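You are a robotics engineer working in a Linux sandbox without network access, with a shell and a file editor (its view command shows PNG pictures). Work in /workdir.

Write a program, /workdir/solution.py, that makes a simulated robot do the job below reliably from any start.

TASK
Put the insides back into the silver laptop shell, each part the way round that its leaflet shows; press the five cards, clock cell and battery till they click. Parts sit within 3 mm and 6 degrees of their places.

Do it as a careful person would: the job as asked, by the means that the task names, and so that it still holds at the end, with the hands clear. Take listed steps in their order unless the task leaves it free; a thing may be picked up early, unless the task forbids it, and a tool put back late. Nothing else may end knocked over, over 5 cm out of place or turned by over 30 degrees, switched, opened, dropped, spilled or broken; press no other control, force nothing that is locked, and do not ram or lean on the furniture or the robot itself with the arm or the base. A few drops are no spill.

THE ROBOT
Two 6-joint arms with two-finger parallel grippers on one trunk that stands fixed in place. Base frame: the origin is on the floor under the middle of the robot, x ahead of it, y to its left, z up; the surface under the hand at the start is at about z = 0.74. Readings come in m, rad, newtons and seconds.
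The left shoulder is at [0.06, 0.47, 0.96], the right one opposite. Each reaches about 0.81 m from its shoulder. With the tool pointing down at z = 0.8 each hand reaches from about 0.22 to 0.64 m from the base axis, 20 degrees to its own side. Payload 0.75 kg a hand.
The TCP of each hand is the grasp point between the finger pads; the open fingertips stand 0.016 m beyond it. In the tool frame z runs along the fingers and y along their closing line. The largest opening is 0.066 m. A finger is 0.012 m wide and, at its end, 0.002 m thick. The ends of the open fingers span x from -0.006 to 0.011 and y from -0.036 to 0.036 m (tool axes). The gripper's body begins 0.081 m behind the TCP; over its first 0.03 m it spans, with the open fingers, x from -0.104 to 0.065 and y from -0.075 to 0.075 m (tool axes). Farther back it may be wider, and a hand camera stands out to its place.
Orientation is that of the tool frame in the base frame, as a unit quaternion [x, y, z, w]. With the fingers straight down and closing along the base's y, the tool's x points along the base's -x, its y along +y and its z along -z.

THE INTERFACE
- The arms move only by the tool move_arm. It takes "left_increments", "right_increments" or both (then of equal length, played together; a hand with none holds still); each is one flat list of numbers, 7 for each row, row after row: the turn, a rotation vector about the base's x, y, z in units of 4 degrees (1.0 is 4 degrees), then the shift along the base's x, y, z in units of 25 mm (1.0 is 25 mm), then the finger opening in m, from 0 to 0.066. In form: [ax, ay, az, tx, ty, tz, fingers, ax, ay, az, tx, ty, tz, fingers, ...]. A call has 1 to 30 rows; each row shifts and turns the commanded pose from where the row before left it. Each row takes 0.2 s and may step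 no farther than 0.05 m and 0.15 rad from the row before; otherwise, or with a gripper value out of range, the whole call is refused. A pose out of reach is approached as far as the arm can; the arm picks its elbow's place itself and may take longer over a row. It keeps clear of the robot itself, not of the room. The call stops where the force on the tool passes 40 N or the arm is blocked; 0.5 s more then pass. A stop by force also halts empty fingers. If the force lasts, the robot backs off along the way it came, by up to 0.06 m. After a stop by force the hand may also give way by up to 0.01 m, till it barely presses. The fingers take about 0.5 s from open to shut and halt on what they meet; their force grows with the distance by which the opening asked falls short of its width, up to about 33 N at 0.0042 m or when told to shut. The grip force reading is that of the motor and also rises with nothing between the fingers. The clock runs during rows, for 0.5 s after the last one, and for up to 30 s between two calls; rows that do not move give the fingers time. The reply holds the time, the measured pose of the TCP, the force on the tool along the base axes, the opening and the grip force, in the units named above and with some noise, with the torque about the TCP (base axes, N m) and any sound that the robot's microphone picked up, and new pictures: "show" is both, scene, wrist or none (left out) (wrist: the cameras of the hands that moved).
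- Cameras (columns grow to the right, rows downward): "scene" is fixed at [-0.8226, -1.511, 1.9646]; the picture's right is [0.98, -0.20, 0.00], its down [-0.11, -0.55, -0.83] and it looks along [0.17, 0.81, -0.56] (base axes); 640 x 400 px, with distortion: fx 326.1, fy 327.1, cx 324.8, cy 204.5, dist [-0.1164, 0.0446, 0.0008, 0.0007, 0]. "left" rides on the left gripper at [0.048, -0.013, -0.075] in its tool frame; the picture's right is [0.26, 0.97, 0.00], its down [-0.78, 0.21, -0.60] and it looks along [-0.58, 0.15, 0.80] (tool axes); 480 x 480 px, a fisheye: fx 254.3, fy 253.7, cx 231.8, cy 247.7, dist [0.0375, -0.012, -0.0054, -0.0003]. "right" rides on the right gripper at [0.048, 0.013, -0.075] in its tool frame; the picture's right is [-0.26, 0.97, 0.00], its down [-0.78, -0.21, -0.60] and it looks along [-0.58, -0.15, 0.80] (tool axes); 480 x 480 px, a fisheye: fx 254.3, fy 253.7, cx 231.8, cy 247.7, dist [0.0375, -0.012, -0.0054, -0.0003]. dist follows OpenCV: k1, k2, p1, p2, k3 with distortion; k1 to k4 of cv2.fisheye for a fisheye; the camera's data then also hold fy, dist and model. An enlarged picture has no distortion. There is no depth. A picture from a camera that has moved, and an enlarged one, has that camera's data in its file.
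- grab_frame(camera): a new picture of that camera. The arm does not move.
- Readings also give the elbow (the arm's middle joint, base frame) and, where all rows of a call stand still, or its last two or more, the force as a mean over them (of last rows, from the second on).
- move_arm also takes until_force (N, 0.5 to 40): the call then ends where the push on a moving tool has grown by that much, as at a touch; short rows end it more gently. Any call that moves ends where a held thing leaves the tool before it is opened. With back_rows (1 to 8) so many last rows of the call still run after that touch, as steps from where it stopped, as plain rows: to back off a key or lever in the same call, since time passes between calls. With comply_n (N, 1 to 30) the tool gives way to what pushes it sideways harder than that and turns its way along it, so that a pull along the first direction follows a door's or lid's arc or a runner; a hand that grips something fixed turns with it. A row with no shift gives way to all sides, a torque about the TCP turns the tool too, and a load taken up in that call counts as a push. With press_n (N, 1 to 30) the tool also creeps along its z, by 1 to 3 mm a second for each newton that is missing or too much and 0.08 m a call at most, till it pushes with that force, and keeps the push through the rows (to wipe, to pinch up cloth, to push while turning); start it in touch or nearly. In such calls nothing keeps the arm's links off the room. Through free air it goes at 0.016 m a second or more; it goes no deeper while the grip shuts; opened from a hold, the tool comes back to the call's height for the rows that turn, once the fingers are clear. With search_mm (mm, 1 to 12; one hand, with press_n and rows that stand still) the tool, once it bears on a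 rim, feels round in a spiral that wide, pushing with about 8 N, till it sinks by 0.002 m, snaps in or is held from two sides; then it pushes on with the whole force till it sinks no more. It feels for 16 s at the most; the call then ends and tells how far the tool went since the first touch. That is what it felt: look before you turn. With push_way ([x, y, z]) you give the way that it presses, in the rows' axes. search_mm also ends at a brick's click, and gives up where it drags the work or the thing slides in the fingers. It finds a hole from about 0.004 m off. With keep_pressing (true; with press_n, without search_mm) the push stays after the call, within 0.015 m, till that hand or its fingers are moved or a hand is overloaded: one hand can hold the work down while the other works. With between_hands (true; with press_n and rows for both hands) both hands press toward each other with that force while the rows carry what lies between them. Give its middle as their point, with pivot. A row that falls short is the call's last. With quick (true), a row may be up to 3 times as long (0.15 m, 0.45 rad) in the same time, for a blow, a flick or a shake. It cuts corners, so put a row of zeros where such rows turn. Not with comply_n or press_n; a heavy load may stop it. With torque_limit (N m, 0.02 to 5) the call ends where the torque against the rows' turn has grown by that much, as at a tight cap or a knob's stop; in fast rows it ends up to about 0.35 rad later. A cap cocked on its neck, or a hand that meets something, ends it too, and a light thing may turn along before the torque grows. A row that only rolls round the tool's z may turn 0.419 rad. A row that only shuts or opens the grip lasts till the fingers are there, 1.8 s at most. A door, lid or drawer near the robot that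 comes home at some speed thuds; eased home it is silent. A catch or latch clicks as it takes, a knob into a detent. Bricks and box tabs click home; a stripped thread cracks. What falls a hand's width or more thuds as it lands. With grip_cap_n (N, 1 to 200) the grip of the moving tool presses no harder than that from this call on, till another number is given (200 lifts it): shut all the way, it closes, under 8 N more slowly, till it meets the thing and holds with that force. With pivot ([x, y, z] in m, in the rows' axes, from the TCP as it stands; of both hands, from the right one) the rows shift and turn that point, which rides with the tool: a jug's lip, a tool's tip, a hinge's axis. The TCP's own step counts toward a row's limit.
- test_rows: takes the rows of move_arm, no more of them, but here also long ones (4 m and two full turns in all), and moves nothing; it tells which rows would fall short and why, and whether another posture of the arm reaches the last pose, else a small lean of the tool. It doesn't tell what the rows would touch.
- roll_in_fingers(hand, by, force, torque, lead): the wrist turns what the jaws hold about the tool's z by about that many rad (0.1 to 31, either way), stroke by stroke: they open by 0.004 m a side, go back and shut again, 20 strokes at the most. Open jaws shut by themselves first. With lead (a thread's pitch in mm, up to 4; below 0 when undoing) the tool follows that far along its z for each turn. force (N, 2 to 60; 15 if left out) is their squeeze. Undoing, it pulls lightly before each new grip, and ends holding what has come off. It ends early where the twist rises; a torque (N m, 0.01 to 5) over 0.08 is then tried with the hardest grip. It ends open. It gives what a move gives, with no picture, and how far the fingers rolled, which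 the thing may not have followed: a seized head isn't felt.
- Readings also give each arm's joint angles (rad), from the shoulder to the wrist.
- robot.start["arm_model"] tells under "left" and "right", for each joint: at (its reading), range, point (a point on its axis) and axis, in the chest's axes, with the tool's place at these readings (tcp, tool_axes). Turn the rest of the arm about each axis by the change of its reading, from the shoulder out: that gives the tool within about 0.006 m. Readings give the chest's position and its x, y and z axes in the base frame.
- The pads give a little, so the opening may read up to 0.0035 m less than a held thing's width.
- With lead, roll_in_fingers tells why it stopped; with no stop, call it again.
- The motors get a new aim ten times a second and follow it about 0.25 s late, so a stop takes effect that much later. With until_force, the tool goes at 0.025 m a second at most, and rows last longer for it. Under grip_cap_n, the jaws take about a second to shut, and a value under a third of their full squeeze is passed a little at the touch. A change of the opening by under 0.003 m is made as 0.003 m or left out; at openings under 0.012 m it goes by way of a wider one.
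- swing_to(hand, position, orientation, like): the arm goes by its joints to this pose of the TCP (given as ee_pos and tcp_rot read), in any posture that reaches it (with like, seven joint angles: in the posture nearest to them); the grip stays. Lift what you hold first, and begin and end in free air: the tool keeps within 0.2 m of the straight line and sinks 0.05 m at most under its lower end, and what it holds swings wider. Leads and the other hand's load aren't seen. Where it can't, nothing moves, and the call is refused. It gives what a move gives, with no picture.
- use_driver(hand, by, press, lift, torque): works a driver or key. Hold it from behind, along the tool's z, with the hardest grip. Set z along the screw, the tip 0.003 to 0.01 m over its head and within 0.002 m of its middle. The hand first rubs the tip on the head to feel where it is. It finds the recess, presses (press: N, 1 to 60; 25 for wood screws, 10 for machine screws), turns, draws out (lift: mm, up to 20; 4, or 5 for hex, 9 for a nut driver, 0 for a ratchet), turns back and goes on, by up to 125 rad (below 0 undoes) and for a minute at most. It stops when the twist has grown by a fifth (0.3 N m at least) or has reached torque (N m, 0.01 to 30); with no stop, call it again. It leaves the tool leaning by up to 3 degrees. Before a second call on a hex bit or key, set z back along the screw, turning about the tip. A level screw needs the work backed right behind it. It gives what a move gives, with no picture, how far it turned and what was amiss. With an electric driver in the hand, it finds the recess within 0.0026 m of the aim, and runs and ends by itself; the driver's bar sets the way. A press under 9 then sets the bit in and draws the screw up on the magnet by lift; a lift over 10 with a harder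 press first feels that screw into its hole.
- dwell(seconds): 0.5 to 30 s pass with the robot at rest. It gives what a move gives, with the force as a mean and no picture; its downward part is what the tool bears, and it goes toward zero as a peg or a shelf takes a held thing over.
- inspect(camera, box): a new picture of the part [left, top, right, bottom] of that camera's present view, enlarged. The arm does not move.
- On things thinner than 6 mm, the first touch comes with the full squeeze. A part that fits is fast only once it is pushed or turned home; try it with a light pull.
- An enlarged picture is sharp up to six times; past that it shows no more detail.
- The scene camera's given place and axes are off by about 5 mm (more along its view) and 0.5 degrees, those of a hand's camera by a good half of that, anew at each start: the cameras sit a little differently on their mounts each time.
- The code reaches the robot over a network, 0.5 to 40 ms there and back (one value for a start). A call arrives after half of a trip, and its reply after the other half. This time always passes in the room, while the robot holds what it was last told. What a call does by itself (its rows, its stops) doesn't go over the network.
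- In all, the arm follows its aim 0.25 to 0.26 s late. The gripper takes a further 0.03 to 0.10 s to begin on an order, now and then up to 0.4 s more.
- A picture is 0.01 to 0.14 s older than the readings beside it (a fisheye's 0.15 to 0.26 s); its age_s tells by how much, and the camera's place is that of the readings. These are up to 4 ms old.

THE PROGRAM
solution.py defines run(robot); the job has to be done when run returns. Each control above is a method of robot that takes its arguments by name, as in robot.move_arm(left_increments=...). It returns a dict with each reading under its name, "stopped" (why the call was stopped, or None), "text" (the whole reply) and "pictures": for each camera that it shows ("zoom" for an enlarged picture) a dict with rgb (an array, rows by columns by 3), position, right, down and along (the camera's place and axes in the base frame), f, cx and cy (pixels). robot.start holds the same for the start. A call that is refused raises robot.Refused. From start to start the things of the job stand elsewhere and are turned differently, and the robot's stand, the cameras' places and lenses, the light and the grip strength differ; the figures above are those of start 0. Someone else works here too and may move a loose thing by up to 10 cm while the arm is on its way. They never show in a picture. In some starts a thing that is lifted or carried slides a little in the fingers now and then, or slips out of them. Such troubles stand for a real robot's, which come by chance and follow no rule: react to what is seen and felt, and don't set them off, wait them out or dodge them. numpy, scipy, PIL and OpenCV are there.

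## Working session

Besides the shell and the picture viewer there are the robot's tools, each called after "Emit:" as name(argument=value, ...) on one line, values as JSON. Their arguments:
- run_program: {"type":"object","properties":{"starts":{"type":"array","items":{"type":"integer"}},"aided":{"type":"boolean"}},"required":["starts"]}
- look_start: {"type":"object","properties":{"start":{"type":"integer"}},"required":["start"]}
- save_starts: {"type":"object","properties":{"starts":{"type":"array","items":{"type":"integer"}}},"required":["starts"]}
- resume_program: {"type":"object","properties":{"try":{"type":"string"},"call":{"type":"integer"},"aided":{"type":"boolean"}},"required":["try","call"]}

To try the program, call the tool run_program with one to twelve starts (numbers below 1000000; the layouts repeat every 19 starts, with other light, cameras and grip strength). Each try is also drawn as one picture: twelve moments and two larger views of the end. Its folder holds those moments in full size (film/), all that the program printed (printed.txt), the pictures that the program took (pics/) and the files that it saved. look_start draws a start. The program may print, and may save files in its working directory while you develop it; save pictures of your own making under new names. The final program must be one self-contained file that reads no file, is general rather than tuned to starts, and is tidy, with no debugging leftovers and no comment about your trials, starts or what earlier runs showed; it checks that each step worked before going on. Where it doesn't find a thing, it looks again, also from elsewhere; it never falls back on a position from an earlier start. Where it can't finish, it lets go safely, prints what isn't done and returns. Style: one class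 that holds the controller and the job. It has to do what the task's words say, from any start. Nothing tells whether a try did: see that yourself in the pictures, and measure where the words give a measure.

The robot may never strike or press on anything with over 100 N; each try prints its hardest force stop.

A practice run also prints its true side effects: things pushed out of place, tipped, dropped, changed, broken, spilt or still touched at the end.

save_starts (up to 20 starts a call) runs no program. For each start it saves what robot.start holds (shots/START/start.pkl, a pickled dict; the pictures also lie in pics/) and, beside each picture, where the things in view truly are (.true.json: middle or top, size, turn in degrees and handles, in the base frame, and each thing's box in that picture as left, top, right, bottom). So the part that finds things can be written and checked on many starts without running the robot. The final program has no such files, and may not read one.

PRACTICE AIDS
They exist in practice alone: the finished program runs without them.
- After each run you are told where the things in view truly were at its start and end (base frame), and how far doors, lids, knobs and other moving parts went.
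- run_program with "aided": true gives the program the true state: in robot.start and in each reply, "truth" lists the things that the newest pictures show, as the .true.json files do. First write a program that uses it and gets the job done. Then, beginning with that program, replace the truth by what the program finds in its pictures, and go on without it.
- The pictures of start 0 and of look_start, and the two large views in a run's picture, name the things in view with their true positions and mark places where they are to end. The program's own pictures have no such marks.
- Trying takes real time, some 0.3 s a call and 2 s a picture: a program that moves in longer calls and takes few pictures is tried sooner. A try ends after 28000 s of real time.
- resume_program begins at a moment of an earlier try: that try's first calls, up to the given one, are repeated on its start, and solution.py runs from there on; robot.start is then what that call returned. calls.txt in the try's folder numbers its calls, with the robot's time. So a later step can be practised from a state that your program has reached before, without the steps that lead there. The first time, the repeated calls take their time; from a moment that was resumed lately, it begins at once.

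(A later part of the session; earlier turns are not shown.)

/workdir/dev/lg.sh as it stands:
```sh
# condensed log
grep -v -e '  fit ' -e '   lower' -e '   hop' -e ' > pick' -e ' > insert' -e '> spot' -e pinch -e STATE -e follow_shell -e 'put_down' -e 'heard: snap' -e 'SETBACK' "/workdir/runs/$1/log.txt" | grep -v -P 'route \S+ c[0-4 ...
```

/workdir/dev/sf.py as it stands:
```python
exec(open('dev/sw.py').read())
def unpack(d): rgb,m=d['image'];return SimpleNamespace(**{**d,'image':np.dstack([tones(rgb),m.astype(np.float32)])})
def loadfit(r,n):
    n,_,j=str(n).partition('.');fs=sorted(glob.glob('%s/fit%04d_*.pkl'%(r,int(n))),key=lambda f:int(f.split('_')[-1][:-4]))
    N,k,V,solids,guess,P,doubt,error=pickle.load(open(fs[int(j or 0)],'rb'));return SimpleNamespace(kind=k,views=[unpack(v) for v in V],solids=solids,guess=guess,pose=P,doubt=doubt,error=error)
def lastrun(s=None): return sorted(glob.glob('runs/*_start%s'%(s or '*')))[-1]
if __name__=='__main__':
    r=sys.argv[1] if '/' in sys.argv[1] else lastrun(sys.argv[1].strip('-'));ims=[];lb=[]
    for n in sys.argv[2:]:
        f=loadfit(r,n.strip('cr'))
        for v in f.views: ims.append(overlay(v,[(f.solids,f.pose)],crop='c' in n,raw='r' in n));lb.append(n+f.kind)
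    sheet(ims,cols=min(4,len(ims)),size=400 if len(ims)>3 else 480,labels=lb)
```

```bash
cd /workdir; bash dev/lg.sh 055_start2 150 | head -330
```

```text
0  > calibrate
44  > sweep
81    TEXT left hand out of reach, approached as far as the arm can: row 20 (row 20: the arm would meet the robot's body; short by 0.008 m and 0.0 rad
82   at [283.0 459.7 -0.6 | -0.6 0.6 2.4] ([0.281, 0.459, 0.745], 2.0, 0)
122    inspect blower True [-0.7 -0.4 0.2 | 0.5 -0.0 -0.0][-0.7 -0.4 0.0 | 0.0 0.0 -0.0]
124   at [422.1 -290.7 0.2 | -0.2 -0.1 163.6] ([0.421, -0.291, 0.747], 164.0, 0)
124    route jack c4.4 right w12 tip[-0.   0.1  7. ] lean6 RELAY [284.0 -11.1 4.0 | -0.0 0.0 27.7] 
132    route jack c4.2 right w12 tip[0.4 0.2 6.2] lean4 RELAY [284.0 -11.1 4.0 | -0.0 0.0 27.7] 
149   at [284.1 -9.9 4.0 | 0.2 0.1 27.2] ([0.284, -0.01, 0.751], 27.0, 0)
177    inspect jack True [0.1 0.0 1.0 | 0.3 -0.5 -1.5][0.0 0.1 0.0 | -0.0 -0.0 -1.3]
179   at [375.8 280.4 -1.5 | -0.5 0.1 -85.4] ([0.374, 0.28, 0.748], -85.0, 0) ([0.713, -0.355, 0.744], 32.0, 0)
213    inspect board True [-0.5 -0.6 -0.7 | 0.6 0.3 0.0][-0.4 -0.6 -0.0 | 0.0 0.0 0.0]
215   at [585.8 -461.1 15.0 | 0.1 -0.0 0.5] ([0.585, -0.461, 0.755], 1.0, 0)
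244    inspect chip True [0.3 0.0 0.3 | 0.4 -1.0 0.3][0.3 0.0 -0.0 | -0.0 0.0 0.3]
246   at [551.3 313.7 2.8 | -2.2 -0.7 -95.2] ([0.55, 0.312, 0.753], -95.0, 0)
253    route pipe c4.5 left w8 tip[-12.   27.6  10.1] lean25 RELAY [301.2 349.3 -0.0 | -0.0 0.0 -2.3] 
271   at [301.4 349.4 -5.9 | 0.4 3.8 -2.4] ([0.301, 0.349, 0.743], -3.0, 5)
302    inspect pipe True [0.5 -0.2 -2.4 | 0.3 0.3 0.8][0.3 0.0 -0.0 | -0.0 0.0 0.9]
304   at [584.6 -330.1 13.2 | 0.5 -0.0 90.6] ([0.583, -0.265, 0.754], -89.0, 0)
326    inspect memory True [-0.5 -0.1 1.4 | 0.4 -0.5 -0.2][-0.5 -0.1 0.0 | -0.0 -0.0 -0.2]
332    press memory True
334   at [583.8 -265.4 13.1 | -0.3 0.2 -89.5] ([0.583, -0.265, 0.754], -89.0, 0)
334    route memory c8.0 right w30 tip[-0.   0.4  0.2] lean6 RELAY [420.4 -407.1 0.0 | -0.0 0.0 -2.3] 
346    route memory c7.7 right w30 tip[ 0.3 -0.6 -0.4] lean5 RELAY [396.4 -256.0 0.0 | -0.0 -0.0 -152.3] 
361   at [397.0 -255.1 0.1 | -0.7 -0.4 -152.4] ([0.396, -0.255, 0.741], -152.0, 0)
389    inspect memory True [0.1 0.1 1.4 | -0.4 -0.9 0.1][0.1 0.1 0.0 | -0.0 0.0 0.1]
396    press memory True
398   at [493.4 -394.1 13.6 | -0.0 0.0 0.0]
434    inspect cell True [0.1 0.3 1.3 | 1.0 -0.4 -90.1][0.1 0.3 0.0 | 0.0 -0.0 -90.1]
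441    STOPPED stopped in row 5 (right hand): the force on the tool passed its limit at 40 N (the readings are from after the stop); the commanded pos
442    press cell True
444   at [492.6 -330.7 13.9 | 0.1 -0.2 90.5]
477    inspect modem True [-0.3 0.2 2.5 | 1.2 -0.4 -0.5][-0.3 0.2 0.0 | 0.0 -0.0 -0.5]
481    press modem True
483   at [492.0 -265.6 13.1 | -0.3 0.5 -89.5]
506    inspect radio True [-0.5 -2.6 0.8 | -0.3 0.7 0.3][-0.5 0.3 -0.0 | 0.0 -0.0 0.2]
510    press radio True
512   at [589.5 -393.1 13.5 | -0.1 -0.0 -89.5]
540    inspect storage True [-0.4 0.2 0.9 | 0.7 -0.7 0.0][-0.4 0.2 0.0 | -0.0 -0.0 0.0]
545    press storage True
547   at [713.7 -354.1 0.9 | 0.3 0.1 32.0] ([0.713, -0.355, 0.744], 32.0, 0)
547    route port c5.8 right w34 tip[ 6.1 -0.   5. ] lean30 RELAY [349.8 86.9 4.0 | -0.0 0.0 87.8] 
557    route port c4.8 right w34 tip[ 6.  -0.3  5. ] lean30 RELAY [349.8 86.9 4.0 | -0.0 0.0 87.8] 
576   at [350.4 86.1 4.1 | -0.0 0.5 87.4] ([0.35, 0.087, 0.748], 87.0, 0)
608    inspect port True [-0.0 -0.0 -0.3 | 0.1 0.6 0.4][0.0 -0.0 0.0 | 0.0 -0.0 0.4]
610   at [356.6 -456.9 -0.3 | -0.8 -0.4 45.0] ([0.355, -0.457, 0.744], 45.0, 0)
610    route reader c5.2 right w33 tip[-8.7 -4.   4.5] lean24 RELAY [349.5 87.0 4.0 | -0.0 -0.0 -92.3] 
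618    route reader c4.8 right w33 tip[-8.  -3.9  4.7] lean24 RELAY [349.5 87.0 4.0 | -0.0 -0.0 -92.3] 
635   at [347.7 88.4 2.8 | 0.5 0.5 -92.8] ([0.348, 0.089, 0.748], -93.0, 0)
666    inspect reader True [-0.6 -0.5 -0.0 | -1.0 0.1 -0.1][-0.6 -0.5 -0.0 | 0.0 0.0 -0.1]
666  > sweep
706   at [380.1 445.7 -0.9 | 0.5 0.1 167.9] ([0.378, 0.445, 0.745], 168.0, 0)
712    shove left 147.9 to [400.0 301.2 -0.9 | -0.3 -0.3 -132.1]
718   at [391.5 303.8 -0.7 | -0.1 0.8 -169.8] ([0.39, 0.304, 0.745], -170.0, 0)
723    shove left 128.6 to [327.0 207.3 -0.7 | -0.5 0.4 -92.3]
729   at [305.2 208.6 -0.6 | -0.5 0.7 -92.5] ([0.304, 0.208, 0.745], -92.0, 0)
729  > stand_up caddy
742   at [298.5 173.0 -0.1 | 0.0 -0.0 -91.7] ([0.303, 0.173, 0.775], 88.0, 90)
742    route upright caddy c3.9 left w9 tip[ 0.  0. 48.] lean0 RELAY [283.5 -15.6 4.0 | 0.0 0.0 178.3] 
751    route upright caddy c3.7 left w9 tip[ 0.6 -7.6 48.3] lean0 RELAY [283.5 -15.6 4.0 | 0.0 0.0 178.3] 
763   at [283.2 -15.1 3.6 | 0.1 -0.0 178.7] ([0.282, -0.015, 0.779], -1.0, 90)
763    route upright caddy c0.5 right w9 tip[-0.   0.1 48.5] lean6 
774    route upright caddy c0.2 right w9 tip[ 0.3  1.  49.5] lean7 
795  > lay_down right
800    inspect caddy True [-0.4 -0.4 -0.8 | -2.3 -1.1 -0.3][-0.2 0.0 0.0 | -0.0 -0.0 0.2]
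802   at [313.5 -322.6 -1.1 | 0.2 0.2 -160.8] ([0.312, -0.323, 0.747], 19.0, 0)
807    shove right 99.9 to [340.1 -418.8 -1.1 | 0.2 0.2 -162.1]
809   at [346.5 -419.7 -1.2 | 0.0 0.2 -162.0] ([0.345, -0.42, 0.747], 18.0, 0)
815    shove right 179.8 to [381.1 -280.9 -1.2 | -0.2 -0.1 92.6]
821   at [373.0 -271.8 -1.4 | 0.2 -0.3 128.0] ([0.372, -0.272, 0.747], -52.0, 0)
821  > make_room drive
821 LETGO RuntimeError: there is no way to bring it to its place
827   at [372.9 -271.8 -0.8 | 0.1 -0.3 128.0] ([0.372, -0.272, 0.747], -52.0, 0)
833    shove right 143.4 to [271.0 -364.1 -0.8 | 0.2 -0.3 174.7]
839   at [305.9 -373.9 -1.4 | -0.2 -0.1 162.7] ([0.304, -0.374, 0.747], -17.0, 0)
845    shove right 146.9 to [381.1 -280.9 -1.4 | -0.2 0.0 92.6]
851   at [374.1 -271.1 -1.0 | 0.0 -0.1 116.5] ([0.373, -0.271, 0.747], -63.0, 0)
856    shove right 56.5 to [318.9 -286.0 -1.0 | 0.0 -0.1 124.7]
858   at [325.1 -285.8 -1.1 | -0.0 -0.3 124.4] ([0.324, -0.285, 0.747], -56.0, 0)
864    shove right 74.8 to [362.8 -340.1 -1.1 | -0.1 -0.3 97.8]
866   at [352.3 -343.9 -1.2 | 0.1 0.3 101.7] ([0.351, -0.344, 0.747], -78.0, 0)
872    shove right 108.5 to [385.8 -246.0 -1.2 | 0.1 0.2 88.5]
878   at [346.1 -245.8 -0.7 | -0.1 0.0 88.9] ([0.345, -0.246, 0.747], -91.0, 0)
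883    shove right 49.7 to [303.1 -265.1 -0.7 | -0.1 0.0 95.4]
889   at [299.6 -252.1 -1.2 | 0.1 -0.2 95.9] ([0.299, -0.252, 0.747], -84.0, 0)
892    TEXT right hand out of reach, approached as far as the arm can: row 1 (row 1: the arm would meet the robot's body; short by 0.004 m and 0.0 rad
892 LETGO RuntimeError: the arm would meet the robot
897   at [300.4 -251.9 -1.3 | 0.1 -0.4 95.9] ([0.299, -0.252, 0.747], -84.0, 0)
903    shove right 87.0 to [381.1 -280.9 -1.3 | 0.1 -0.4 92.6]
905   at [376.6 -275.2 -1.0 | 0.0 -0.2 92.8] ([0.375, -0.276, 0.747], -87.0, 0)
910    shove right 32.1 to [387.0 -246.5 -1.0 | -0.0 -0.2 88.7]
913   at [380.5 -246.2 -0.7 | 0.0 -0.2 89.0] ([0.379, -0.247, 0.747], -91.0, 0)
913  > stand_up drive
926   at [380.9 -183.3 -0.0 | 0.0 -0.0 88.9] ([0.38, -0.184, 0.804], 89.0, 90)
926    route upright drive c3.8 right w13 tip[  0.   -0.1 104.5] lean-6 RELAY [289.5 29.1 4.0 | 0.0 0.0 178.9] 
939    route upright drive c3.6 right w13 tip[ -0.1  -0.3 105.8] lean-5 RELAY [289.5 29.1 4.0 | 0.0 0.0 178.9] 
948   at [289.0 28.6 6.7 | 0.1 -0.1 178.3] ([0.29, 0.028, 0.808], -142.0, 90)
948    route upright drive c0.4 left w13 tip[ -0.   -0.1 104.5] lean6 
952 LETGO RuntimeError: it has moved
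956   at [290.4 28.8 6.5 | 0.1 -0.1 178.3] ([0.29, 0.028, 0.808], -142.0, 90)
956    route upright drive c0.4 left w13 tip[ -0.   -0.1 104.5] lean6 
958 LETGO RuntimeError: it has moved
962   at [729.2 -266.4 0.2 | 0.1 -0.3 -1.3] ([0.716, 0.337, 0.746], -43.0, 0) ([0.728, -0.267, 0.746], 179.0, 0)
962    route speaker c5.5 right w38 tip[ 1.2 -0.   8.9] lean36 RELAY [374.3 -352.2 0.0 | -0.0 -0.0 -61.3] 
973    route speaker c3.7 right w38 tip[ 0.9 -0.5 11.3] lean34 RELAY [345.6 -291.6 0.0 | -0.0 0.0 118.7] 
991   at [346.0 -290.5 1.0 | -0.0 -0.3 118.7] ([0.716, 0.337, 0.746], -43.0, 0) ([0.345, -0.29, 0.746], -61.0, 0)
1041    inspect speaker True [0.2 -0.3 2.9 | 0.5 0.0 -1.2][0.2 -0.5 0.0 | -0.0 0.0 -1.1]
1043   at [717.4 337.1 -1.3 | -0.3 0.0 -42.9] ([0.716, 0.337, 0.746], -43.0, 0) ([0.284, -0.112, 0.75], -92.0, 0)
1043    route speaker c5.9 left w38 tip[ 1.2 -0.   8.9] lean36 RELAY [298.6 429.1 -0.1 | -0.0 -0.0 -120.8] 
1078    inspect speaker False [3.1 -3.7 3.7 | -2.1 -9.6 -168.1][3.1 -3.7 3.7 | -2.1 -9.6 -168.1]
1080   at [291.8 134.1 5.8 | 3.9 -5.6 -79.8] ([0.291, 0.135, 0.754], -79.0, 11) ([0.284, -0.113, 0.75], -92.0, 0)
1080    route speaker c5.1 left w24 tip[ 0.  -0.7  6.9] lean-36 
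1090    route speaker c6.8 left w24 tip[-0.7 -0.5  7.3] lean-37 RELAY [420.4 457.5 -0.1 | -0.0 0.0 -1.0] 
1109   at [420.2 457.7 -0.5 | -0.0 -0.1 -4.9] ([0.418, 0.457, 0.746], -5.0, 0) ([0.284, -0.113, 0.75], -92.0, 0)
1144    inspect speaker True [0.0 0.2 1.4 | 0.2 0.0 0.8][-0.0 0.1 0.0 | -0.0 -0.0 0.8]
1146   at [614.1 -72.1 -0.8 | 0.5 -1.8 119.0] ([0.613, -0.073, 0.749], 119.0, 0)
1146    route battery c8.8 left w44 tip[88.9  0.  12.4] lean36 RELAY [554.1 -42.1 -0.8 | 0.0 -1.7 89.0] TOW
1163   at [563.1 -37.8 0.1 | 0.0 -1.3 90.4] ([0.562, -0.038, 0.749], 90.0, 0)
1173    route battery c6.0 right w44 tip[-20.   -0.3   9.7] lean36 RELAY [284.5 -410.0 0.0 | -0.0 0.0 118.9] 
1191   at [284.7 -409.6 -0.5 | 0.6 -0.2 119.1] ([0.283, -0.409, 0.749], 119.0, 0)
1202    STOPPED stopped in row 5 (right hand): the force on the tool passed its limit at 40 N (the readings are from after the stop); the commanded po
1202 LETGO RuntimeError: the right arm was stopped on its way
1226   at [285.3 -411.4 -0.6 | 0.5 -0.2 120.0] ([0.283, -0.41, 0.749], 120.0, 0)
1236    STOPPED stopped in row 6 (right hand): the force on the tool passed its limit at 40 N (the readings are from after the stop); the commanded po
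1236 LETGO RuntimeError: the right arm was stopped on its way
1247   at [286.7 -409.9 1.6 | 2.0 -0.9 120.5] ([0.285, -0.409, 0.749], 120.0, 0)
1261 LETGO RuntimeError: the shell is not where it was
1281   at [287.1 -410.2 -0.1 | 1.1 -0.9 120.4] ([0.285, -0.409, 0.749], 120.0, 0)
1294 LETGO RuntimeError: the shell is not where it was
1322   at [568.7 165.8 -0.9 | -0.3 -0.1 -101.0] ([0.568, 0.165, 0.766], 79.0, 0) ([0.631, 0.091, 0.766], 82.0, 0)
1358    inspect hinge True [0.3 0.9 -1.1 | -0.3 0.5 1.1][0.3 0.9 0.0 | 0.0 -0.0 1.1]
1360   at [630.3 91.4 -1.6 | 0.3 0.3 82.2] ([0.284, -0.152, 0.776], 90.0, 0) ([0.631, 0.091, 0.766], 82.0, 0)
1395    inspect hinge True [-0.1 0.3 -0.6 | 0.4 0.5 -0.4][-0.1 0.3 -0.0 | 0.0 0.0 -0.4]
1395  > review
1397    inspect jack True [0.0 0.3 1.4 | 0.4 -0.1 -0.1][0.0 0.3 0.0 | 0.0 -0.0 -0.0]
1400    inspect pipe True [0.7 0.3 -2.7 | -0.2 0.4 -0.1][0.7 0.6 0.0 | 0.0 0.0 0.1]
1403    inspect port True [-0.5 -0.1 0.1 | 0.6 0.2 0.1][-0.5 -0.1 0.0 | 0.0 -0.0 0.1]
1405    inspect reader True [-0.1 -0.4 -1.2 | 0.1 0.2 -0.1][-0.1 -0.4 0.0 | 0.0 0.0 -0.1]
1408    inspect caddy True [-0.8 -0.3 -0.3 | -1.8 0.1 -0.5][-0.8 -0.3 0.0 | 0.0 -0.0 -0.5]
1410    inspect speaker True [0.3 -0.5 2.1 | -0.4 0.0 -1.2][0.3 -0.5 0.0 | 0.0 -0.0 -1.2]
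1413    inspect speaker True [-0.1 -0.1 1.3 | -1.0 0.6 0.8][-0.1 -0.1 0.0 | 0.0 -0.0 0.8]
1416    inspect hinge True [0.4 1.2 -0.7 | -0.2 0.5 1.2][0.4 1.2 -0.0 | -0.0 0.0 1.2]
1419    inspect hinge True [-0.2 0.2 -0.3 | 0.3 0.1 -0.5][-0.2 0.2 0.0 | -0.0 -0.0 -0.5]
1419  > sweep
1464  > sweep
1502   at [359.8 51.6 17.9 | -5.3 -9.8 -178.3] ([0.36, 0.053, 0.767], 1.0, 10)
1502  > nudge drive
1508    shove right 80.9 to [361.2 132.5 17.9 | -5.3 -9.8 -178.3]
1511    inspect drive False [4.3 -10.5 8.1 | 0.4 -6.5 -98.9][4.3 -10.5 8.1 | 0.4 -6.5 -98.9]
1513   at [371.7 123.9 11.8 | 6.1 6.4 169.6] ([0.371, 0.124, 0.759], -10.0, 5)
1513  > nudge drive
1517 LETGO RuntimeError: the fingers met something beside it
1521   at [372.2 123.4 11.8 | 6.2 6.4 170.1] ([0.372, 0.124, 0.759], -10.0, 5)
1521  > nudge drive
1525 LETGO RuntimeError: the fingers met something beside it
1529   at [373.7 121.6 11.9 | 6.3 6.4 171.6] ([0.373, 0.122, 0.759], -8.0, 5)
1529  > nudge drive
1536    shove left 0.7 to [373.7 120.9 11.9 | 6.3 6.4 171.6]
1538    inspect drive False [-0.7 -10.9 7.6 | 1.1 -6.8 -99.5][-0.7 -10.9 7.6 | 1.1 -6.8 -99.5]
1540   at [371.8 129.5 11.2 | 5.5 6.4 169.2] ([0.371, 0.13, 0.759], -11.0, 5)
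1540  > nudge drive
1544 LETGO RuntimeError: the fingers met something beside it
1548   at [372.7 127.3 11.7 | 5.8 6.5 170.6] ([0.373, 0.128, 0.759], -9.0, 5)
1548  > nudge drive
1554    shove left 2.8 to [375.5 127.2 11.7 | 5.8 6.5 170.6]
1556    inspect drive False [3.7 -6.9 7.9 | 0.3 -6.9 -95.5][3.7 -6.9 7.9 | 0.3 -6.9 -95.5]
1558   at [375.4 124.6 11.6 | 6.3 6.5 173.1] ([0.375, 0.125, 0.759], -7.0, 5)
1558  > nudge drive
1564    shove left 3.3 to [378.7 124.5 11.6 | 6.3 6.5 173.1]
1566    inspect drive False [4.1 -6.5 7.6 | 0.3 -6.8 -95.0][4.1 -6.5 7.6 | 0.3 -6.8 -95.0]
1568   at [375.9 124.3 11.4 | 6.3 6.6 173.5] ([0.375, 0.125, 0.759], -6.0, 5)
1568  > nudge drive
1574    shove left 1.1 to [375.9 123.2 11.4 | 6.3 6.6 173.5]
1576    inspect drive False [-1.4 -8.5 7.7 | 1.0 -6.1 -97.0][-1.4 -8.5 7.7 | 1.0 -6.1 -97.0]
1578   at [374.3 130.2 11.3 | 4.6 6.2 171.7] ([0.374, 0.13, 0.759], -8.0, 5)
1578  > nudge drive
1582 LETGO RuntimeError: the fingers met something beside it
1586   at [286.7 -410.5 -0.6 | 0.4 -0.6 120.4] ([0.285, -0.41, 0.749], 120.0, 0)
1648    inspect battery False [-1.2 2.6 10.7 | 2.8 0.7 -0.2][0.7 0.8 2.9 | -3.4 -3.0 0.2]
1650   at [286.2 9.6 11.8 | -0.2 -4.6 88.6] ([0.283, 0.009, 0.763], 89.0, 31)
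1707    STOPPED stopped in row 4 (left hand): the held thing left the tool; the commanded pose is now the measured one
1707 LETGO RuntimeError: it slipped out of the fingers
1716    inspect battery False [-2.5 -13.7 -1.9 | 1.0 -5.9 -0.6][-2.4 -5.5 1.0 | -0.0 -0.0 0.7]
1721  > sweep
1760 LETGO RuntimeError: it was not found
1762  > review
1764    inspect jack True [0.0 0.3 0.3 | 0.6 -0.1 -0.0][0.0 0.3 0.0 | 0.0 -0.0 -0.0]
1766    inspect pipe True [0.9 0.6 -2.5 | 0.2 -1.1 -0.0][0.9 0.6 0.0 | -0.0 -0.0 -0.1]
1768    inspect port True [-0.2 0.0 0.1 | 0.6 1.2 0.1][-0.2 0.0 0.0 | 0.0 0.0 0.1]
1770    inspect reader True [0.1 -0.4 -1.2 | 0.3 0.3 -0.0][0.1 -0.4 0.0 | 0.0 -0.0 -0.0]
1773    inspect caddy True [-0.7 -0.1 0.1 | -2.4 -0.2 -0.5][-0.7 -0.1 -0.0 | -0.0 0.0 -0.5]
1775    inspect speaker True [-0.0 -0.6 0.6 | -0.4 0.5 -1.6][-0.0 -0.6 -0.0 | 0.0 -0.0 -1.6]
1778    inspect speaker True [0.3 0.1 1.2 | -0.2 0.1 0.3][0.4 0.1 0.0 | 0.0 -0.0 0.3]
1781    inspect hinge True [0.3 1.2 -1.1 | -0.2 0.5 1.4][0.3 1.2 0.0 | -0.0 0.0 1.4]
1784    inspect hinge True [-0.4 -0.7 -0.2 | 0.4 0.3 -0.6][-0.4 -0.7 0.0 | 0.0 -0.0 -0.6]
1784  > sweep
1823   at [379.3 139.0 7.5 | 6.0 0.1 176.6] ([0.379, 0.139, 0.755], -3.0, 4)
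1823  > nudge drive
1828    shove left 4.1 to [383.4 139.0 7.5 | 6.0 0.1 176.6]
1830    inspect drive False [-10.4 -3.1 3.8 | -3.1 -3.2 -92.1][-10.4 -3.1 3.8 | -3.1 -3.2 -92.1]
1832   at [379.4 138.9 7.7 | 6.7 -0.0 176.5] ([0.379, 0.139, 0.755], -3.0, 4)
1832  > nudge drive
1838    shove left 3.5 to [382.9 138.9 7.7 | 6.7 -0.0 176.5]
1840    inspect drive False [-10.4 -3.2 3.6 | -3.5 -3.4 -92.0][-10.4 -3.2 3.6 | -3.5 -3.4 -92.0]
1842   at [376.5 139.0 7.9 | 0.1 4.4 -3.2] ([0.379, 0.139, 0.755], -3.0, 4)
1842  > nudge drive
1847    shove left 14.0 to [376.2 125.0 7.9 | 0.1 4.4 -3.2]
1852    inspect drive False [-10.4 -6.3 4.3 | -3.6 3.1 87.9][-10.4 -6.3 4.3 | -3.6 3.1 87.9]
1854   at [379.3 138.8 7.6 | 6.8 -0.0 176.6] ([0.379, 0.139, 0.755], -3.0, 4)
1854  > nudge drive
1859    shove left 3.5 to [382.8 138.8 7.6 | 6.8 -0.0 176.6]
1861    inspect drive False [-10.4 -3.0 3.8 | -3.1 -3.1 -92.1][-10.4 -3.0 3.8 | -3.1 -3.1 -92.1]
1863   at [379.4 138.9 7.6 | 6.7 -0.1 176.6] ([0.379, 0.139, 0.755], -3.0, 4)
1863  > nudge drive
1868    shove left 3.5 to [383.0 138.8 7.6 | 6.7 -0.1 176.6]
1870    inspect drive False [-10.4 -3.2 3.5 | -3.5 -3.3 -92.1][-10.4 -3.2 3.5 | -3.5 -3.3 -92.1]
1872   at [379.5 138.9 7.7 | 6.8 -0.1 176.6] ([0.379, 0.139, 0.755], -3.0, 4)
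1872  > nudge drive
1877    shove left 3.5 to [383.0 138.8 7.7 | 6.8 -0.1 176.6]
1879    inspect drive False [-10.4 -3.1 3.7 | -3.6 -3.6 -92.0][-10.4 -3.1 3.7 | -3.6 -3.6 -92.0]
1881   at [376.6 139.3 8.0 | 0.0 4.4 -3.3] ([0.379, 0.139, 0.755], -3.0, 4)
1881  > nudge drive
1886    shove left 14.0 to [376.3 125.3 8.0 | 0.0 4.4 -3.3]
1891    inspect drive False [-10.4 -6.2 4.3 | -3.5 3.3 87.9][-10.4 -6.2 4.3 | -3.5 3.3 87.9]
1893   at [379.5 138.9 7.8 | 6.8 0.2 176.6] ([0.379, 0.139, 0.755], -3.0, 4)
1893  > nudge drive
1899    shove left 9.4 to [379.3 129.5 7.8 | 6.8 0.2 176.6]
1901    inspect drive False [-10.2 -3.5 3.6 | -3.2 -3.5 -92.2][-10.2 -3.5 3.6 | -3.2 -3.5 -92.2]
1903   at [379.4 138.2 7.6 | 6.5 0.2 176.5] ([0.379, 0.139, 0.755], -3.0, 4)
1903  > nudge drive
1908    shove left 3.5 to [382.9 138.1 7.6 | 6.5 0.2 176.5]
1910    inspect drive False [-10.4 -3.3 3.7 | -3.5 -3.4 -92.1][-10.4 -3.3 3.7 | -3.5 -3.4 -92.1]
1912   at [379.5 138.9 7.6 | 6.8 -0.1 176.5] ([0.379, 0.139, 0.755], -3.0, 4)
1912  > nudge drive
1917    shove left 3.5 to [383.0 138.8 7.6 | 6.8 -0.1 176.5]
1919    inspect drive False [-10.4 -3.2 3.7 | -3.4 -3.5 -92.1][-10.4 -3.2 3.7 | -3.4 -3.5 -92.1]
1921   at [379.5 138.9 7.5 | 6.8 -0.0 176.5] ([0.379, 0.139, 0.755], -3.0, 4)
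1921  > nudge drive
1926    shove left 3.6 to [383.0 138.8 7.5 | 6.8 -0.0 176.5]
1928    inspect drive False [-10.5 -3.2 3.7 | -3.2 -3.5 -92.1][-10.5 -3.2 3.7 | -3.2 -3.5 -92.1]
1930   at [376.7 139.1 7.9 | -0.0 4.3 -3.3] ([0.379, 0.139, 0.755], -3.0, 4)
1930  > nudge drive
1936    shove left 14.1 to [376.4 125.0 7.9 | -0.0 4.3 -3.3]
1941    inspect drive False [-10.4 -6.3 4.3 | -3.5 3.1 87.8][-10.4 -6.3 4.3 | -3.5 3.1 87.8]
1943   at [379.7 138.7 7.4 | 6.9 0.1 176.5] ([0.379, 0.139, 0.755], -3.0, 4)
1943  > nudge drive
1949    shove left 9.2 to [379.5 129.5 7.4 | 6.9 0.1 176.5]
1951    inspect drive False [-9.1 -4.7 3.6 | -3.1 -3.7 -93.4][-9.1 -4.7 3.6 | -3.1 -3.7 -93.4]
1953   at [378.0 137.2 7.7 | 6.6 0.3 175.2] ([0.378, 0.137, 0.755], -5.0, 4)
1953  > nudge drive
1959    shove left 3.7 to [381.7 137.2 7.7 | 6.6 0.3 175.2]
1961    inspect drive False [-9.3 -4.5 3.7 | -3.2 -3.5 -93.4][-9.3 -4.5 3.7 | -3.2 -3.5 -93.4]
1963   at [378.5 137.4 7.9 | 6.6 0.0 175.2] ([0.378, 0.137, 0.755], -5.0, 4)
1963  > nudge drive
1968    shove left 6.0 to [378.4 131.4 7.9 | 6.6 0.0 175.2]
1970    inspect drive False [-8.7 -5.4 3.5 | -3.5 -3.5 -94.0][-8.7 -5.4 3.5 | -3.5 -3.5 -94.0]
1972   at [377.5 136.9 8.0 | 6.7 0.2 174.6] ([0.377, 0.137, 0.755], -5.0, 4)
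1972  > nudge drive
1978    shove left 3.5 to [381.0 136.8 8.0 | 6.7 0.2 174.6]
1980    inspect drive False [-8.8 -5.1 3.8 | -3.6 -3.5 -94.0][-8.8 -5.1 3.8 | -3.6 -3.5 -94.0]
1982   at [377.6 137.4 7.8 | 7.1 -0.2 174.6] ([0.377, 0.137, 0.755], -5.0, 4)
1982  > nudge drive
1987    shove left 3.2 to [380.8 137.3 7.8 | 7.1 -0.2 174.6]
1989    inspect drive False [-8.8 -5.0 3.7 | -3.7 -3.6 -93.9][-8.8 -5.0 3.7 | -3.7 -3.6 -93.9]
1991   at [377.7 137.4 7.7 | 6.5 -0.1 174.6] ([0.377, 0.137, 0.755], -5.0, 4)
1991  > nudge drive
1996    shove left 5.7 to [377.5 131.7 7.7 | 6.5 -0.1 174.6]
1998    inspect drive False [-8.0 -6.3 3.6 | -3.5 -3.6 -94.8][-8.0 -6.3 3.6 | -3.5 -3.6 -94.8]
2000   at [376.8 136.2 8.0 | 6.7 0.4 173.8] ([0.376, 0.136, 0.755], -6.0, 4)
2000  > nudge drive
2005    shove left 3.5 to [380.3 136.1 8.0 | 6.7 0.4 173.8]
2007    inspect drive False [-8.2 -5.8 3.9 | -3.1 -3.7 -94.8][-8.2 -5.8 3.9 | -3.1 -3.7 -94.8]
2009   at [376.9 136.7 7.9 | 6.9 -0.1 173.8] ([0.377, 0.136, 0.755], -6.0, 4)
2009  > nudge drive
2014    shove left 3.1 to [380.0 136.6 7.9 | 6.9 -0.1 173.8]
2016    inspect drive False [-8.2 -5.9 3.8 | -3.6 -3.4 -94.7][-8.2 -5.9 3.8 | -3.6 -3.4 -94.7]
2018   at [377.1 136.7 7.8 | 7.0 0.0 173.8] ([0.377, 0.136, 0.755], -6.0, 4)
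2018  > nudge drive
2023    shove left 2.8 to [379.9 136.6 7.8 | 7.0 0.0 173.8]
2025    inspect drive False [-8.3 -5.8 3.7 | -3.7 -3.5 -94.7][-8.3 -5.8 3.7 | -3.7 -3.5 -94.7]
2027   at [376.9 136.8 7.9 | 7.0 -0.1 173.9] ([0.377, 0.136, 0.755], -6.0, 4)
2027  > nudge drive
2032    shove left 3.4 to [380.3 136.7 7.9 | 7.0 -0.1 173.9]
2034    inspect drive False [-8.3 -5.7 3.9 | -3.4 -3.3 -94.7][-8.3 -5.7 3.9 | -3.4 -3.3 -94.7]
2036   at [377.2 136.6 8.1 | 6.3 0.1 173.9] ([0.377, 0.136, 0.755], -6.0, 4)
2036  > nudge drive
2042    shove left 2.8 to [380.0 136.5 8.1 | 6.3 0.1 173.9]
2044    inspect drive False [-8.4 -5.7 3.9 | -3.6 -3.4 -94.6][-8.4 -5.7 3.9 | -3.6 -3.4 -94.6]
2046   at [377.3 136.7 8.0 | 6.6 -0.0 173.9] ([0.377, 0.136, 0.755], -6.0, 4)
2046  > nudge drive
2052    shove left 2.8 to [380.1 136.6 8.0 | 6.6 -0.0 173.9]
2054    inspect drive False [-8.4 -5.7 3.8 | -3.6 -3.4 -94.5][-8.4 -5.7 3.8 | -3.6 -3.4 -94.5]
2054  > sweep
2091 LETGO RuntimeError: it was not found
2093  > review
2096    inspect jack True [0.2 0.3 0.3 | 0.4 0.0 -0.0][0.2 0.3 0.0 | -0.0 -0.0 -0.0]
2098    inspect pipe True [0.9 0.6 -2.3 | 0.5 -1.0 0.0][0.9 0.6 0.0 | 0.0 -0.0 0.0]
2100    inspect port True [-0.1 0.1 -0.3 | 0.6 1.0 0.1][-0.1 0.1 -0.0 | -0.0 0.0 0.1]
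```

View /workdir/runs/055_start2/film.png

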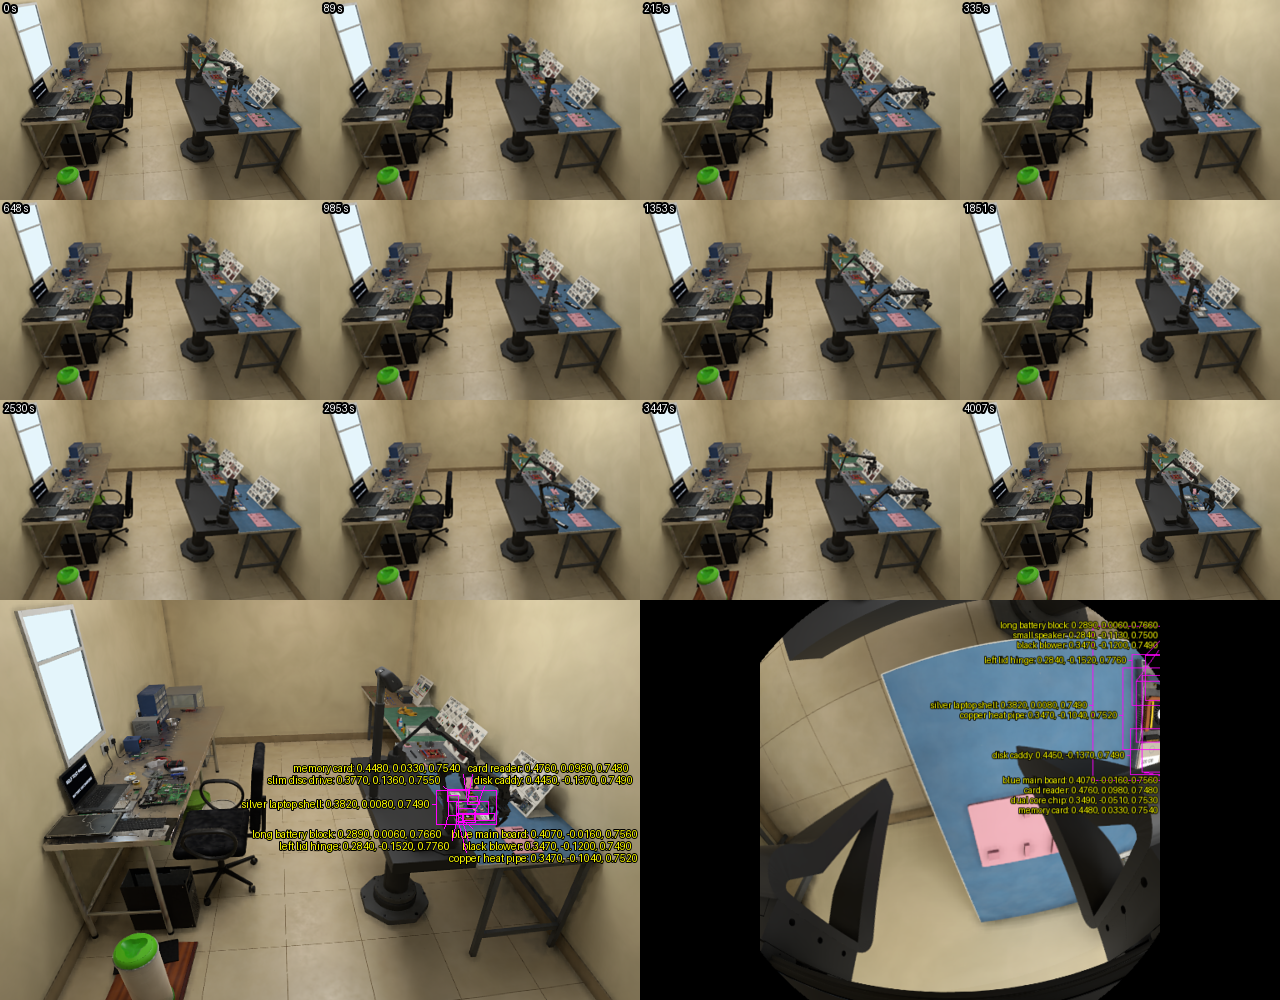

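```bash
cd /workdir && sed -n '/^913 /,/^962 /p' runs/055_start2/log.txt | cut -c1-150; python3 dev/sf.py runs/055_start2 948 952 952r 958r; bash dev/lg.sh 055_start4 150
```

```text
913   at [380.5 -246.2 -0.7 | 0.0 -0.2 89.0] ([0.379, -0.247, 0.747], -91.0, 0)
913  > stand_up drive
917    lower h -0.6 miss [ 1.4  1.   0.6 -3.1] bear 3.3/5.9
922  > follow_shell
924      fit ? q0.81 n954 [4.4 -0.3 -0.5 | -0.0 -0.1 0.2] z-0.5
924 STATE upright drive t=1883 cpu=250
926      fit upright drive q0.62 n29 [0.6 1.7 -0.0 | -0.0 0.0 0.4] z-0.0
926      fit upright drive q0.76 n34 [-2.5 1.6 -0.0 | -0.0 -0.0 -0.0] z-0.0
926   at [380.9 -183.3 -0.0 | 0.0 -0.0 88.9] ([0.38, -0.184, 0.804], 89.0, 90)
926    route upright drive c3.8 right w13 tip[  0.   -0.1 104.5] lean-6 RELAY [289.5 29.1 4.0 | 0.0 0.0 178.9] 
926  > pick upright drive
928      fit upright drive q0.87 n154 [-1.4 -0.4 0.1 | -0.0 -0.0 -0.3] z0.0
932    lower h -1.2 miss [0.2 1.3 1.2 0.8] bear 2.3/5.2
933    hop miss [-0.1 -0.  -0.6  0.3]
936    lower h 0.3 miss [-0.   0.2 -0.3  0.3] bear 2.2/5.2
937    pinch gap 12.2 F 27.9
939      fit upright drive q0.59 n84 [0.8 -1.0 -0.1 | -0.6 0.2 0.7] z13.8
939      fit upright drive q0.62 n87 [-3.2 -0.9 -0.2 | -0.6 0.1 0.6] z13.8
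939      fit upright drive q0.64 n89 [5.0 -0.9 -0.2 | -0.6 0.2 0.6] z13.8
939      fit upright drive q0.59 n84 [0.8 -4.8 -0.1 | -0.4 0.2 0.6] z13.8
939      fit upright drive q0.63 n89 [0.8 3.1 -0.3 | -0.7 0.2 0.6] z13.7
939    route upright drive c3.6 right w13 tip[ -0.1  -0.3 105.8] lean-5 RELAY [289.5 29.1 4.0 | 0.0 0.0 178.9] 
939  > put_down right
943    lower h 2.8 miss [-0.5  0.6 -2.8  0.9] bear 5.1/3.9
946 STATE upright drive t=1916 cpu=252
948      fit upright drive q0.92 n58 [1.0 -0.1 -0.2 | -0.0 0.0 -0.5] z6.7
948   at [289.0 28.6 6.7 | 0.1 -0.1 178.3] ([0.29, 0.028, 0.808], -142.0, 90)
948    route upright drive c0.4 left w13 tip[ -0.   -0.1 104.5] lean6 
948  > pick upright drive
952      fit upright drive q0.49 n137 [-1.7 0.3 0.0 | 0.0 -0.0 0.1] z6.7
952      fit upright drive q0.48 n133 [-4.4 0.3 0.0 | -0.0 -0.0 0.1] z6.7
952      fit upright drive q0.49 n137 [1.1 0.3 0.0 | 0.0 0.0 0.1] z6.7
952      fit upright drive q0.49 n136 [-1.7 -2.4 0.0 | 0.0 -0.0 0.1] z6.7
952      fit upright drive q0.46 n130 [-1.7 0.2 0.0 | 0.0 -0.0 0.1] z6.7
952   SETBACK in pick it has moved
952 LETGO RuntimeError: it has moved
952  > follow_shell
954      fit ? q0.89 n1130 [0.0 -0.7 -0.2 | -0.1 -0.0 -0.2] z-0.2
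954 STATE upright drive t=1938 cpu=253
956      fit upright drive q0.87 n53 [-1.4 -0.2 -0.1 | -0.0 -0.0 -0.1] z6.5
956   at [290.4 28.8 6.5 | 0.1 -0.1 178.3] ([0.29, 0.028, 0.808], -142.0, 90)
956    route upright drive c0.4 left w13 tip[ -0.   -0.1 104.5] lean6 
956  > pick upright drive
958      fit upright drive q0.47 n127 [-0.3 -2.3 -0.0 | 0.0 -0.0 0.7] z6.5
958      fit upright drive q0.47 n127 [-3.0 -2.3 -0.0 | 0.0 -0.0 0.7] z6.5
958      fit upright drive q0.47 n128 [2.5 -2.3 -0.0 | 0.0 0.0 0.7] z6.5
958      fit upright drive q0.48 n130 [-0.3 -2.1 -0.0 | 0.0 -0.0 0.7] z6.5
958      fit upright drive q0.47 n127 [-0.2 0.5 -0.0 | 0.0 -0.0 0.7] z6.5
958   SETBACK in pick it has moved
958 LETGO RuntimeError: it has moved
958  > follow_shell
960      fit ? q0.88 n1095 [0.3 0.1 -0.2 | -0.1 -0.0 -0.0] z-0.2
960 STATE speaker t=1948 cpu=254
962   at [729.2 -266.4 0.2 | 0.1 -0.3 -1.3] ([0.716, 0.337, 0.746], -43.0, 0) ([0.728, -0.267, 0.746], 179.0, 0)
0  > calibrate
45  > sweep
83   at [224.9 516.3 -0.2 | -0.0 0.6 88.1] ([0.228, 0.514, 0.745], 88.0, 0)
114    inspect blower True [0.2 0.8 -0.0 | 0.0 0.2 -0.3][0.2 0.8 -0.0 | 0.0 0.0 -0.3]
116   at [496.9 -446.5 2.6 | -0.0 -0.2 -163.3] ([0.497, -0.45, 0.747], -163.0, 0)
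146    inspect jack True [0.1 0.3 1.2 | 0.7 0.2 0.0][0.2 0.3 -0.0 | 0.0 0.0 -0.1]
148   at [324.8 342.9 -1.5 | -0.3 0.1 -87.8] ([0.327, 0.34, 0.748], -88.0, 0) ([0.214, -0.365, 0.744], 109.0, 0)
179    inspect board True [0.2 0.2 -0.5 | 0.1 -0.4 0.0][0.2 0.2 -0.0 | -0.0 0.0 0.0]
181   at [546.7 -377.2 17.0 | 0.1 0.2 1.4] ([0.547, -0.38, 0.755], 1.0, 0)
181    route chip c8.5 right w35 tip[-0.  -0.6 -0.1] lean6 RELAY [348.8 -47.1 4.2 | -0.0 -0.0 -175.6] 
189    route chip c8.2 right w35 tip[ 0.  -0.5 -0.1] lean6 RELAY [348.8 -47.1 4.2 | -0.0 -0.0 -175.6] 
207   at [348.5 -46.5 6.8 | 0.0 -0.2 -175.6] ([0.35, -0.048, 0.746], -176.0, 0)
237    inspect chip True [0.1 0.1 -0.4 | 0.8 0.4 0.0][0.1 0.1 0.0 | -0.0 0.0 0.0]
239   at [626.6 400.6 -4.5 | 2.1 5.8 12.5] ([0.631, 0.397, 0.746], 12.0, 7)
275    inspect pipe True [0.9 0.2 -2.7 | -1.0 -0.3 -0.2][0.9 0.3 0.0 | 0.0 -0.0 -0.2]
277   at [541.7 -181.6 14.3 | -0.0 0.4 -88.6] ([0.542, -0.184, 0.754], -89.0, 0) ([0.544, -0.249, 0.754], 91.0, 0)
305    inspect memory True [0.2 -0.2 1.9 | 0.3 0.4 0.1][0.2 -0.2 0.0 | 0.0 0.0 0.1]
312    press memory True
316   at [543.4 -246.5 14.4 | -0.1 0.2 91.5] ([0.397, 0.027, 0.754], -86.0, 0) ([0.544, -0.249, 0.754], 91.0, 0)
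344    inspect memory True [-0.1 -0.2 0.4 | 0.8 1.5 -0.1][-0.1 -0.2 0.0 | -0.0 -0.0 -0.1]
351    press memory True
353   at [453.0 -311.6 14.8 | -0.0 0.0 0.0]
381    inspect cell True [0.0 0.5 1.4 | -0.2 0.0 59.9][0.0 0.5 0.0 | -0.0 0.0 59.9]
387    press cell True
389   at [451.5 -248.8 14.8 | 0.3 -0.6 91.5]
421    inspect modem True [-0.1 0.3 2.0 | -0.6 0.6 1.2][-0.1 0.3 0.0 | 0.0 -0.0 1.2]
426    press modem True
428   at [449.6 -183.8 14.4 | 0.3 0.4 -88.5]
472    inspect radio True [-0.3 -0.2 0.9 | -1.4 2.0 0.9][-0.3 -0.2 0.0 | -0.0 0.0 0.9]
478    press radio True
480   at [549.0 -309.4 14.8 | 0.0 -0.1 -88.5]
512    inspect storage True [-0.2 0.1 2.5 | -0.6 0.5 0.3][-0.3 0.1 -0.0 | -0.0 -0.0 0.3]
517    press storage True
519   at [213.5 -363.3 1.0 | -1.2 -0.3 109.0] ([0.214, -0.365, 0.744], 109.0, 0)
550    inspect port True [0.3 -0.3 0.2 | 0.7 0.9 -0.0][0.3 -0.3 0.0 | -0.0 -0.0 -0.0]
552   at [295.6 -387.8 0.6 | -0.7 0.3 -55.4] ([0.296, -0.39, 0.744], -55.0, 0)
579    inspect reader True [0.0 -0.5 -0.8 | -0.7 0.7 -0.1][0.0 -0.5 -0.0 | -0.0 0.0 -0.1]
579  > sweep
617   at [329.9 491.5 -1.0 | -0.7 0.4 -38.5] ([0.333, 0.489, 0.745], -39.0, 0)
623    shove left 72.6 to [282.4 437.6 -1.0 | -0.7 0.5 -59.9]
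625   at [279.8 443.9 -1.0 | -0.8 0.6 -50.8] ([0.282, 0.442, 0.745], -51.0, 0)
631    shove left 186.0 to [345.5 274.9 -1.0 | -0.6 0.9 -85.9]
633   at [343.8 275.7 -0.8 | -0.6 0.6 -85.9] ([0.346, 0.274, 0.745], -86.0, 0)
633  > stand_up caddy
645   at [346.5 242.6 -0.0 | -0.1 -0.1 -86.1] ([0.349, 0.24, 0.775], 94.0, 90)
645    route upright caddy c0.4 left w9 tip[-0.  -0.3 49. ] lean12 
658    route upright caddy c0.2 left w9 tip[-0.8 -1.9 49.9] lean12 
671  > lay_down left
676    inspect caddy True [0.0 0.5 -0.5 | -0.2 -0.3 -0.1][-0.1 0.4 0.0 | -0.0 -0.0 -0.1]
678   at [291.5 -240.5 -0.5 | -0.1 -0.3 -22.1] ([0.292, -0.242, 0.747], 158.0, 0)
687    shove right 133.7 to [302.5 -352.0 -0.5 | 0.0 -0.3 30.8]
689   at [299.4 -345.7 0.2 | -0.3 -0.2 29.8] ([0.299, -0.347, 0.747], -150.0, 0)
696    shove right 49.6 to [277.9 -311.9 0.2 | -0.3 -0.2 52.7]
698   at [271.5 -310.2 -0.3 | -0.3 -0.3 51.2] ([0.272, -0.313, 0.747], -129.0, 0)
704    shove right 136.3 to [318.3 -200.7 -0.3 | -0.2 -0.4 94.5]
706   at [321.6 -211.4 -0.1 | 0.1 -0.2 81.2] ([0.322, -0.214, 0.747], -99.0, 0)
710 LETGO RuntimeError: the fingers met something beside it
714   at [321.7 -211.6 -0.0 | -0.0 0.0 81.1] ([0.322, -0.214, 0.747], -99.0, 0)
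719    shove right 39.4 to [313.1 -250.1 -0.0 | -0.0 0.0 83.2]
721   at [313.3 -244.4 -0.1 | -0.2 -0.1 82.6] ([0.314, -0.247, 0.747], -98.0, 0)
726    shove right 49.1 to [327.8 -198.1 -0.1 | -0.2 -0.1 94.1]
728   at [327.9 -199.7 -0.1 | 0.0 -0.1 94.0] ([0.316, -0.203, 0.747], -86.0, 0)
728  > stand_up drive
741   at [321.0 -136.2 0.1 | -0.0 0.0 94.1] ([0.31, -0.14, 0.804], -86.0, 90)
741    route upright drive c0.4 right w13 tip[ -0.    0.1 104.5] lean6 
750    route upright drive c0.2 right w13 tip[ -0.1  -4.2 104.6] lean8 
770  > lay_down right
775    inspect drive False [-17.4 1.1 2.9 | 3.6 0.5 -1.1][-17.4 1.1 2.9 | 3.6 0.5 -1.1]
777   at [379.6 -79.7 7.3 | 2.6 3.4 92.3] ([0.381, -0.082, 0.755], -88.0, 4)
777  > nudge drive
782    shove right 4.5 to [384.1 -79.4 7.3 | 2.6 3.4 92.3]
784    inspect drive False [-18.3 -0.3 -0.7 | 0.2 0.5 -0.1][-18.3 -0.3 -0.7 | 0.2 0.5 -0.1]
786   at [381.6 -80.2 3.3 | -0.3 0.2 93.4] ([0.383, -0.083, 0.751], -87.0, 0)
786  > nudge drive
791    shove right 20.4 to [380.4 -59.8 3.3 | -0.3 0.2 93.4]
793    inspect drive True [-0.4 0.1 -0.5 | 0.1 0.1 0.2][-0.4 0.2 0.0 | -0.0 0.0 0.2]
795   at [585.1 283.0 -0.3 | -0.1 -0.1 -63.0] ([0.587, 0.279, 0.746], -63.0, 0) ([0.664, -0.336, 0.746], -178.0, 0)
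846    inspect speaker True [0.1 1.3 2.8 | 1.5 0.2 -0.2][0.0 1.1 0.0 | 0.0 0.0 -0.2]
848   at [663.8 -332.8 2.7 | 0.3 -0.2 -178.2] ([0.463, 0.183, 0.753], -88.0, 9) ([0.664, -0.336, 0.746], -178.0, 0)
848    route speaker c4.6 right w38 tip[-0.5  0.   8. ] lean24 RELAY [296.4 -216.4 0.2 | -0.0 0.0 123.4] 
857    route speaker c3.9 right w38 tip[-1.5  0.1  8.7] lean24 RELAY [296.4 -216.4 0.2 | -0.0 0.0 123.4] 
870   at [296.3 -216.7 0.9 | 0.1 0.1 123.5] ([0.463, 0.183, 0.753], -88.0, 9) ([0.297, -0.219, 0.746], 123.0, 0)
900    inspect speaker True [0.2 -0.1 1.1 | -0.3 -0.4 -0.2][0.2 -0.1 0.0 | 0.0 0.0 -0.2]
904   at [578.5 24.6 0.9 | 0.3 -1.2 104.3] ([0.579, 0.021, 0.749], 104.0, 0)
904    route battery c5.8 left w44 tip[ 9.3  0.  12.4] lean36 RELAY [410.9 391.1 0.1 | -0.0 -0.0 -116.6] 
914    route battery c3.9 left w44 tip[ 9.7  0.3 18.5] lean35 RELAY [440.9 392.9 0.1 | -0.0 0.0 93.4] 
932   at [440.1 392.9 -0.2 | 0.8 -0.5 93.0] ([0.443, 0.39, 0.749], 93.0, 0)
981    inspect battery True [-0.9 0.2 1.3 | -1.0 -0.6 -0.3][-0.9 0.3 0.0 | 0.0 -0.0 -0.2]
988    press battery True
995   at [498.0 565.8 -1.9 | 0.2 0.2 10.0] ([0.502, 0.562, 0.766], -170.0, 0) ([0.578, 0.181, 0.766], 160.0, 0)
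1028    inspect hinge True [-0.3 -0.9 -1.7 | 0.3 0.3 -1.0][-0.3 -0.9 0.0 | 0.0 0.0 -1.0]
1030   at [575.6 184.9 -1.3 | 0.3 0.1 159.8] ([0.46, 0.222, 0.776], -88.0, 0) ([0.578, 0.181, 0.766], 160.0, 0)
1030    route hinge c4.7 left w12 tip[11.5  0.  27. ] lean24 RELAY [262.3 -157.8 0.2 | -0.0 0.0 93.3] 
1040    route hinge c3.9 left w12 tip[10.3  0.3 27.7] lean24 RELAY [262.3 -157.8 0.2 | -0.0 0.0 93.3] 
1058   at [261.8 -158.7 0.2 | -0.2 0.2 93.3] ([0.46, 0.222, 0.776], -88.0, 0) ([0.263, -0.161, 0.766], 93.0, 0)
1089    inspect hinge True [-0.5 0.4 0.1 | 0.2 0.1 0.1][-0.5 0.4 0.0 | -0.0 0.0 0.1]
1089  > review
1091    inspect jack True [0.1 0.2 1.2 | 0.6 -0.1 0.4][0.1 0.1 0.0 | -0.0 -0.0 0.4]
1095    inspect pipe True [0.9 -0.9 -1.9 | 0.3 0.3 0.4][0.9 -0.9 0.0 | 0.0 -0.0 0.4]
1098    inspect port True [0.2 0.2 0.1 | 0.3 1.4 0.3][0.2 0.2 -0.0 | -0.0 -0.0 0.3]
1100    inspect reader True [0.1 0.2 -0.9 | -0.4 0.9 -0.3][0.1 0.2 0.0 | 0.0 0.0 -0.2]
1103    inspect caddy True [0.1 -0.3 -1.0 | -0.9 0.7 -0.2][0.1 -0.3 -0.0 | 0.0 -0.0 -0.2]
1106    inspect drive True [-0.6 0.1 -0.4 | -0.2 -0.0 0.2][-0.6 0.1 0.0 | 0.0 0.0 0.2]
1109    inspect speaker True [0.1 0.6 -0.2 | 0.5 0.5 -0.2][0.1 0.4 0.0 | 0.0 0.0 -0.0]
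1112    inspect speaker True [0.3 -0.2 1.8 | -0.1 -0.2 -0.1][0.3 -0.2 0.0 | -0.0 -0.0 -0.1]
1115    inspect hinge True [-0.3 -0.6 -0.8 | 0.4 0.3 -1.1][-0.3 -0.6 0.0 | -0.0 -0.0 -1.0]
1117    inspect hinge True [-0.5 0.5 -0.2 | 0.0 0.5 -0.0][-0.5 0.5 0.0 | 0.0 0.0 -0.1]
1117 LETGO NoneType: None
```

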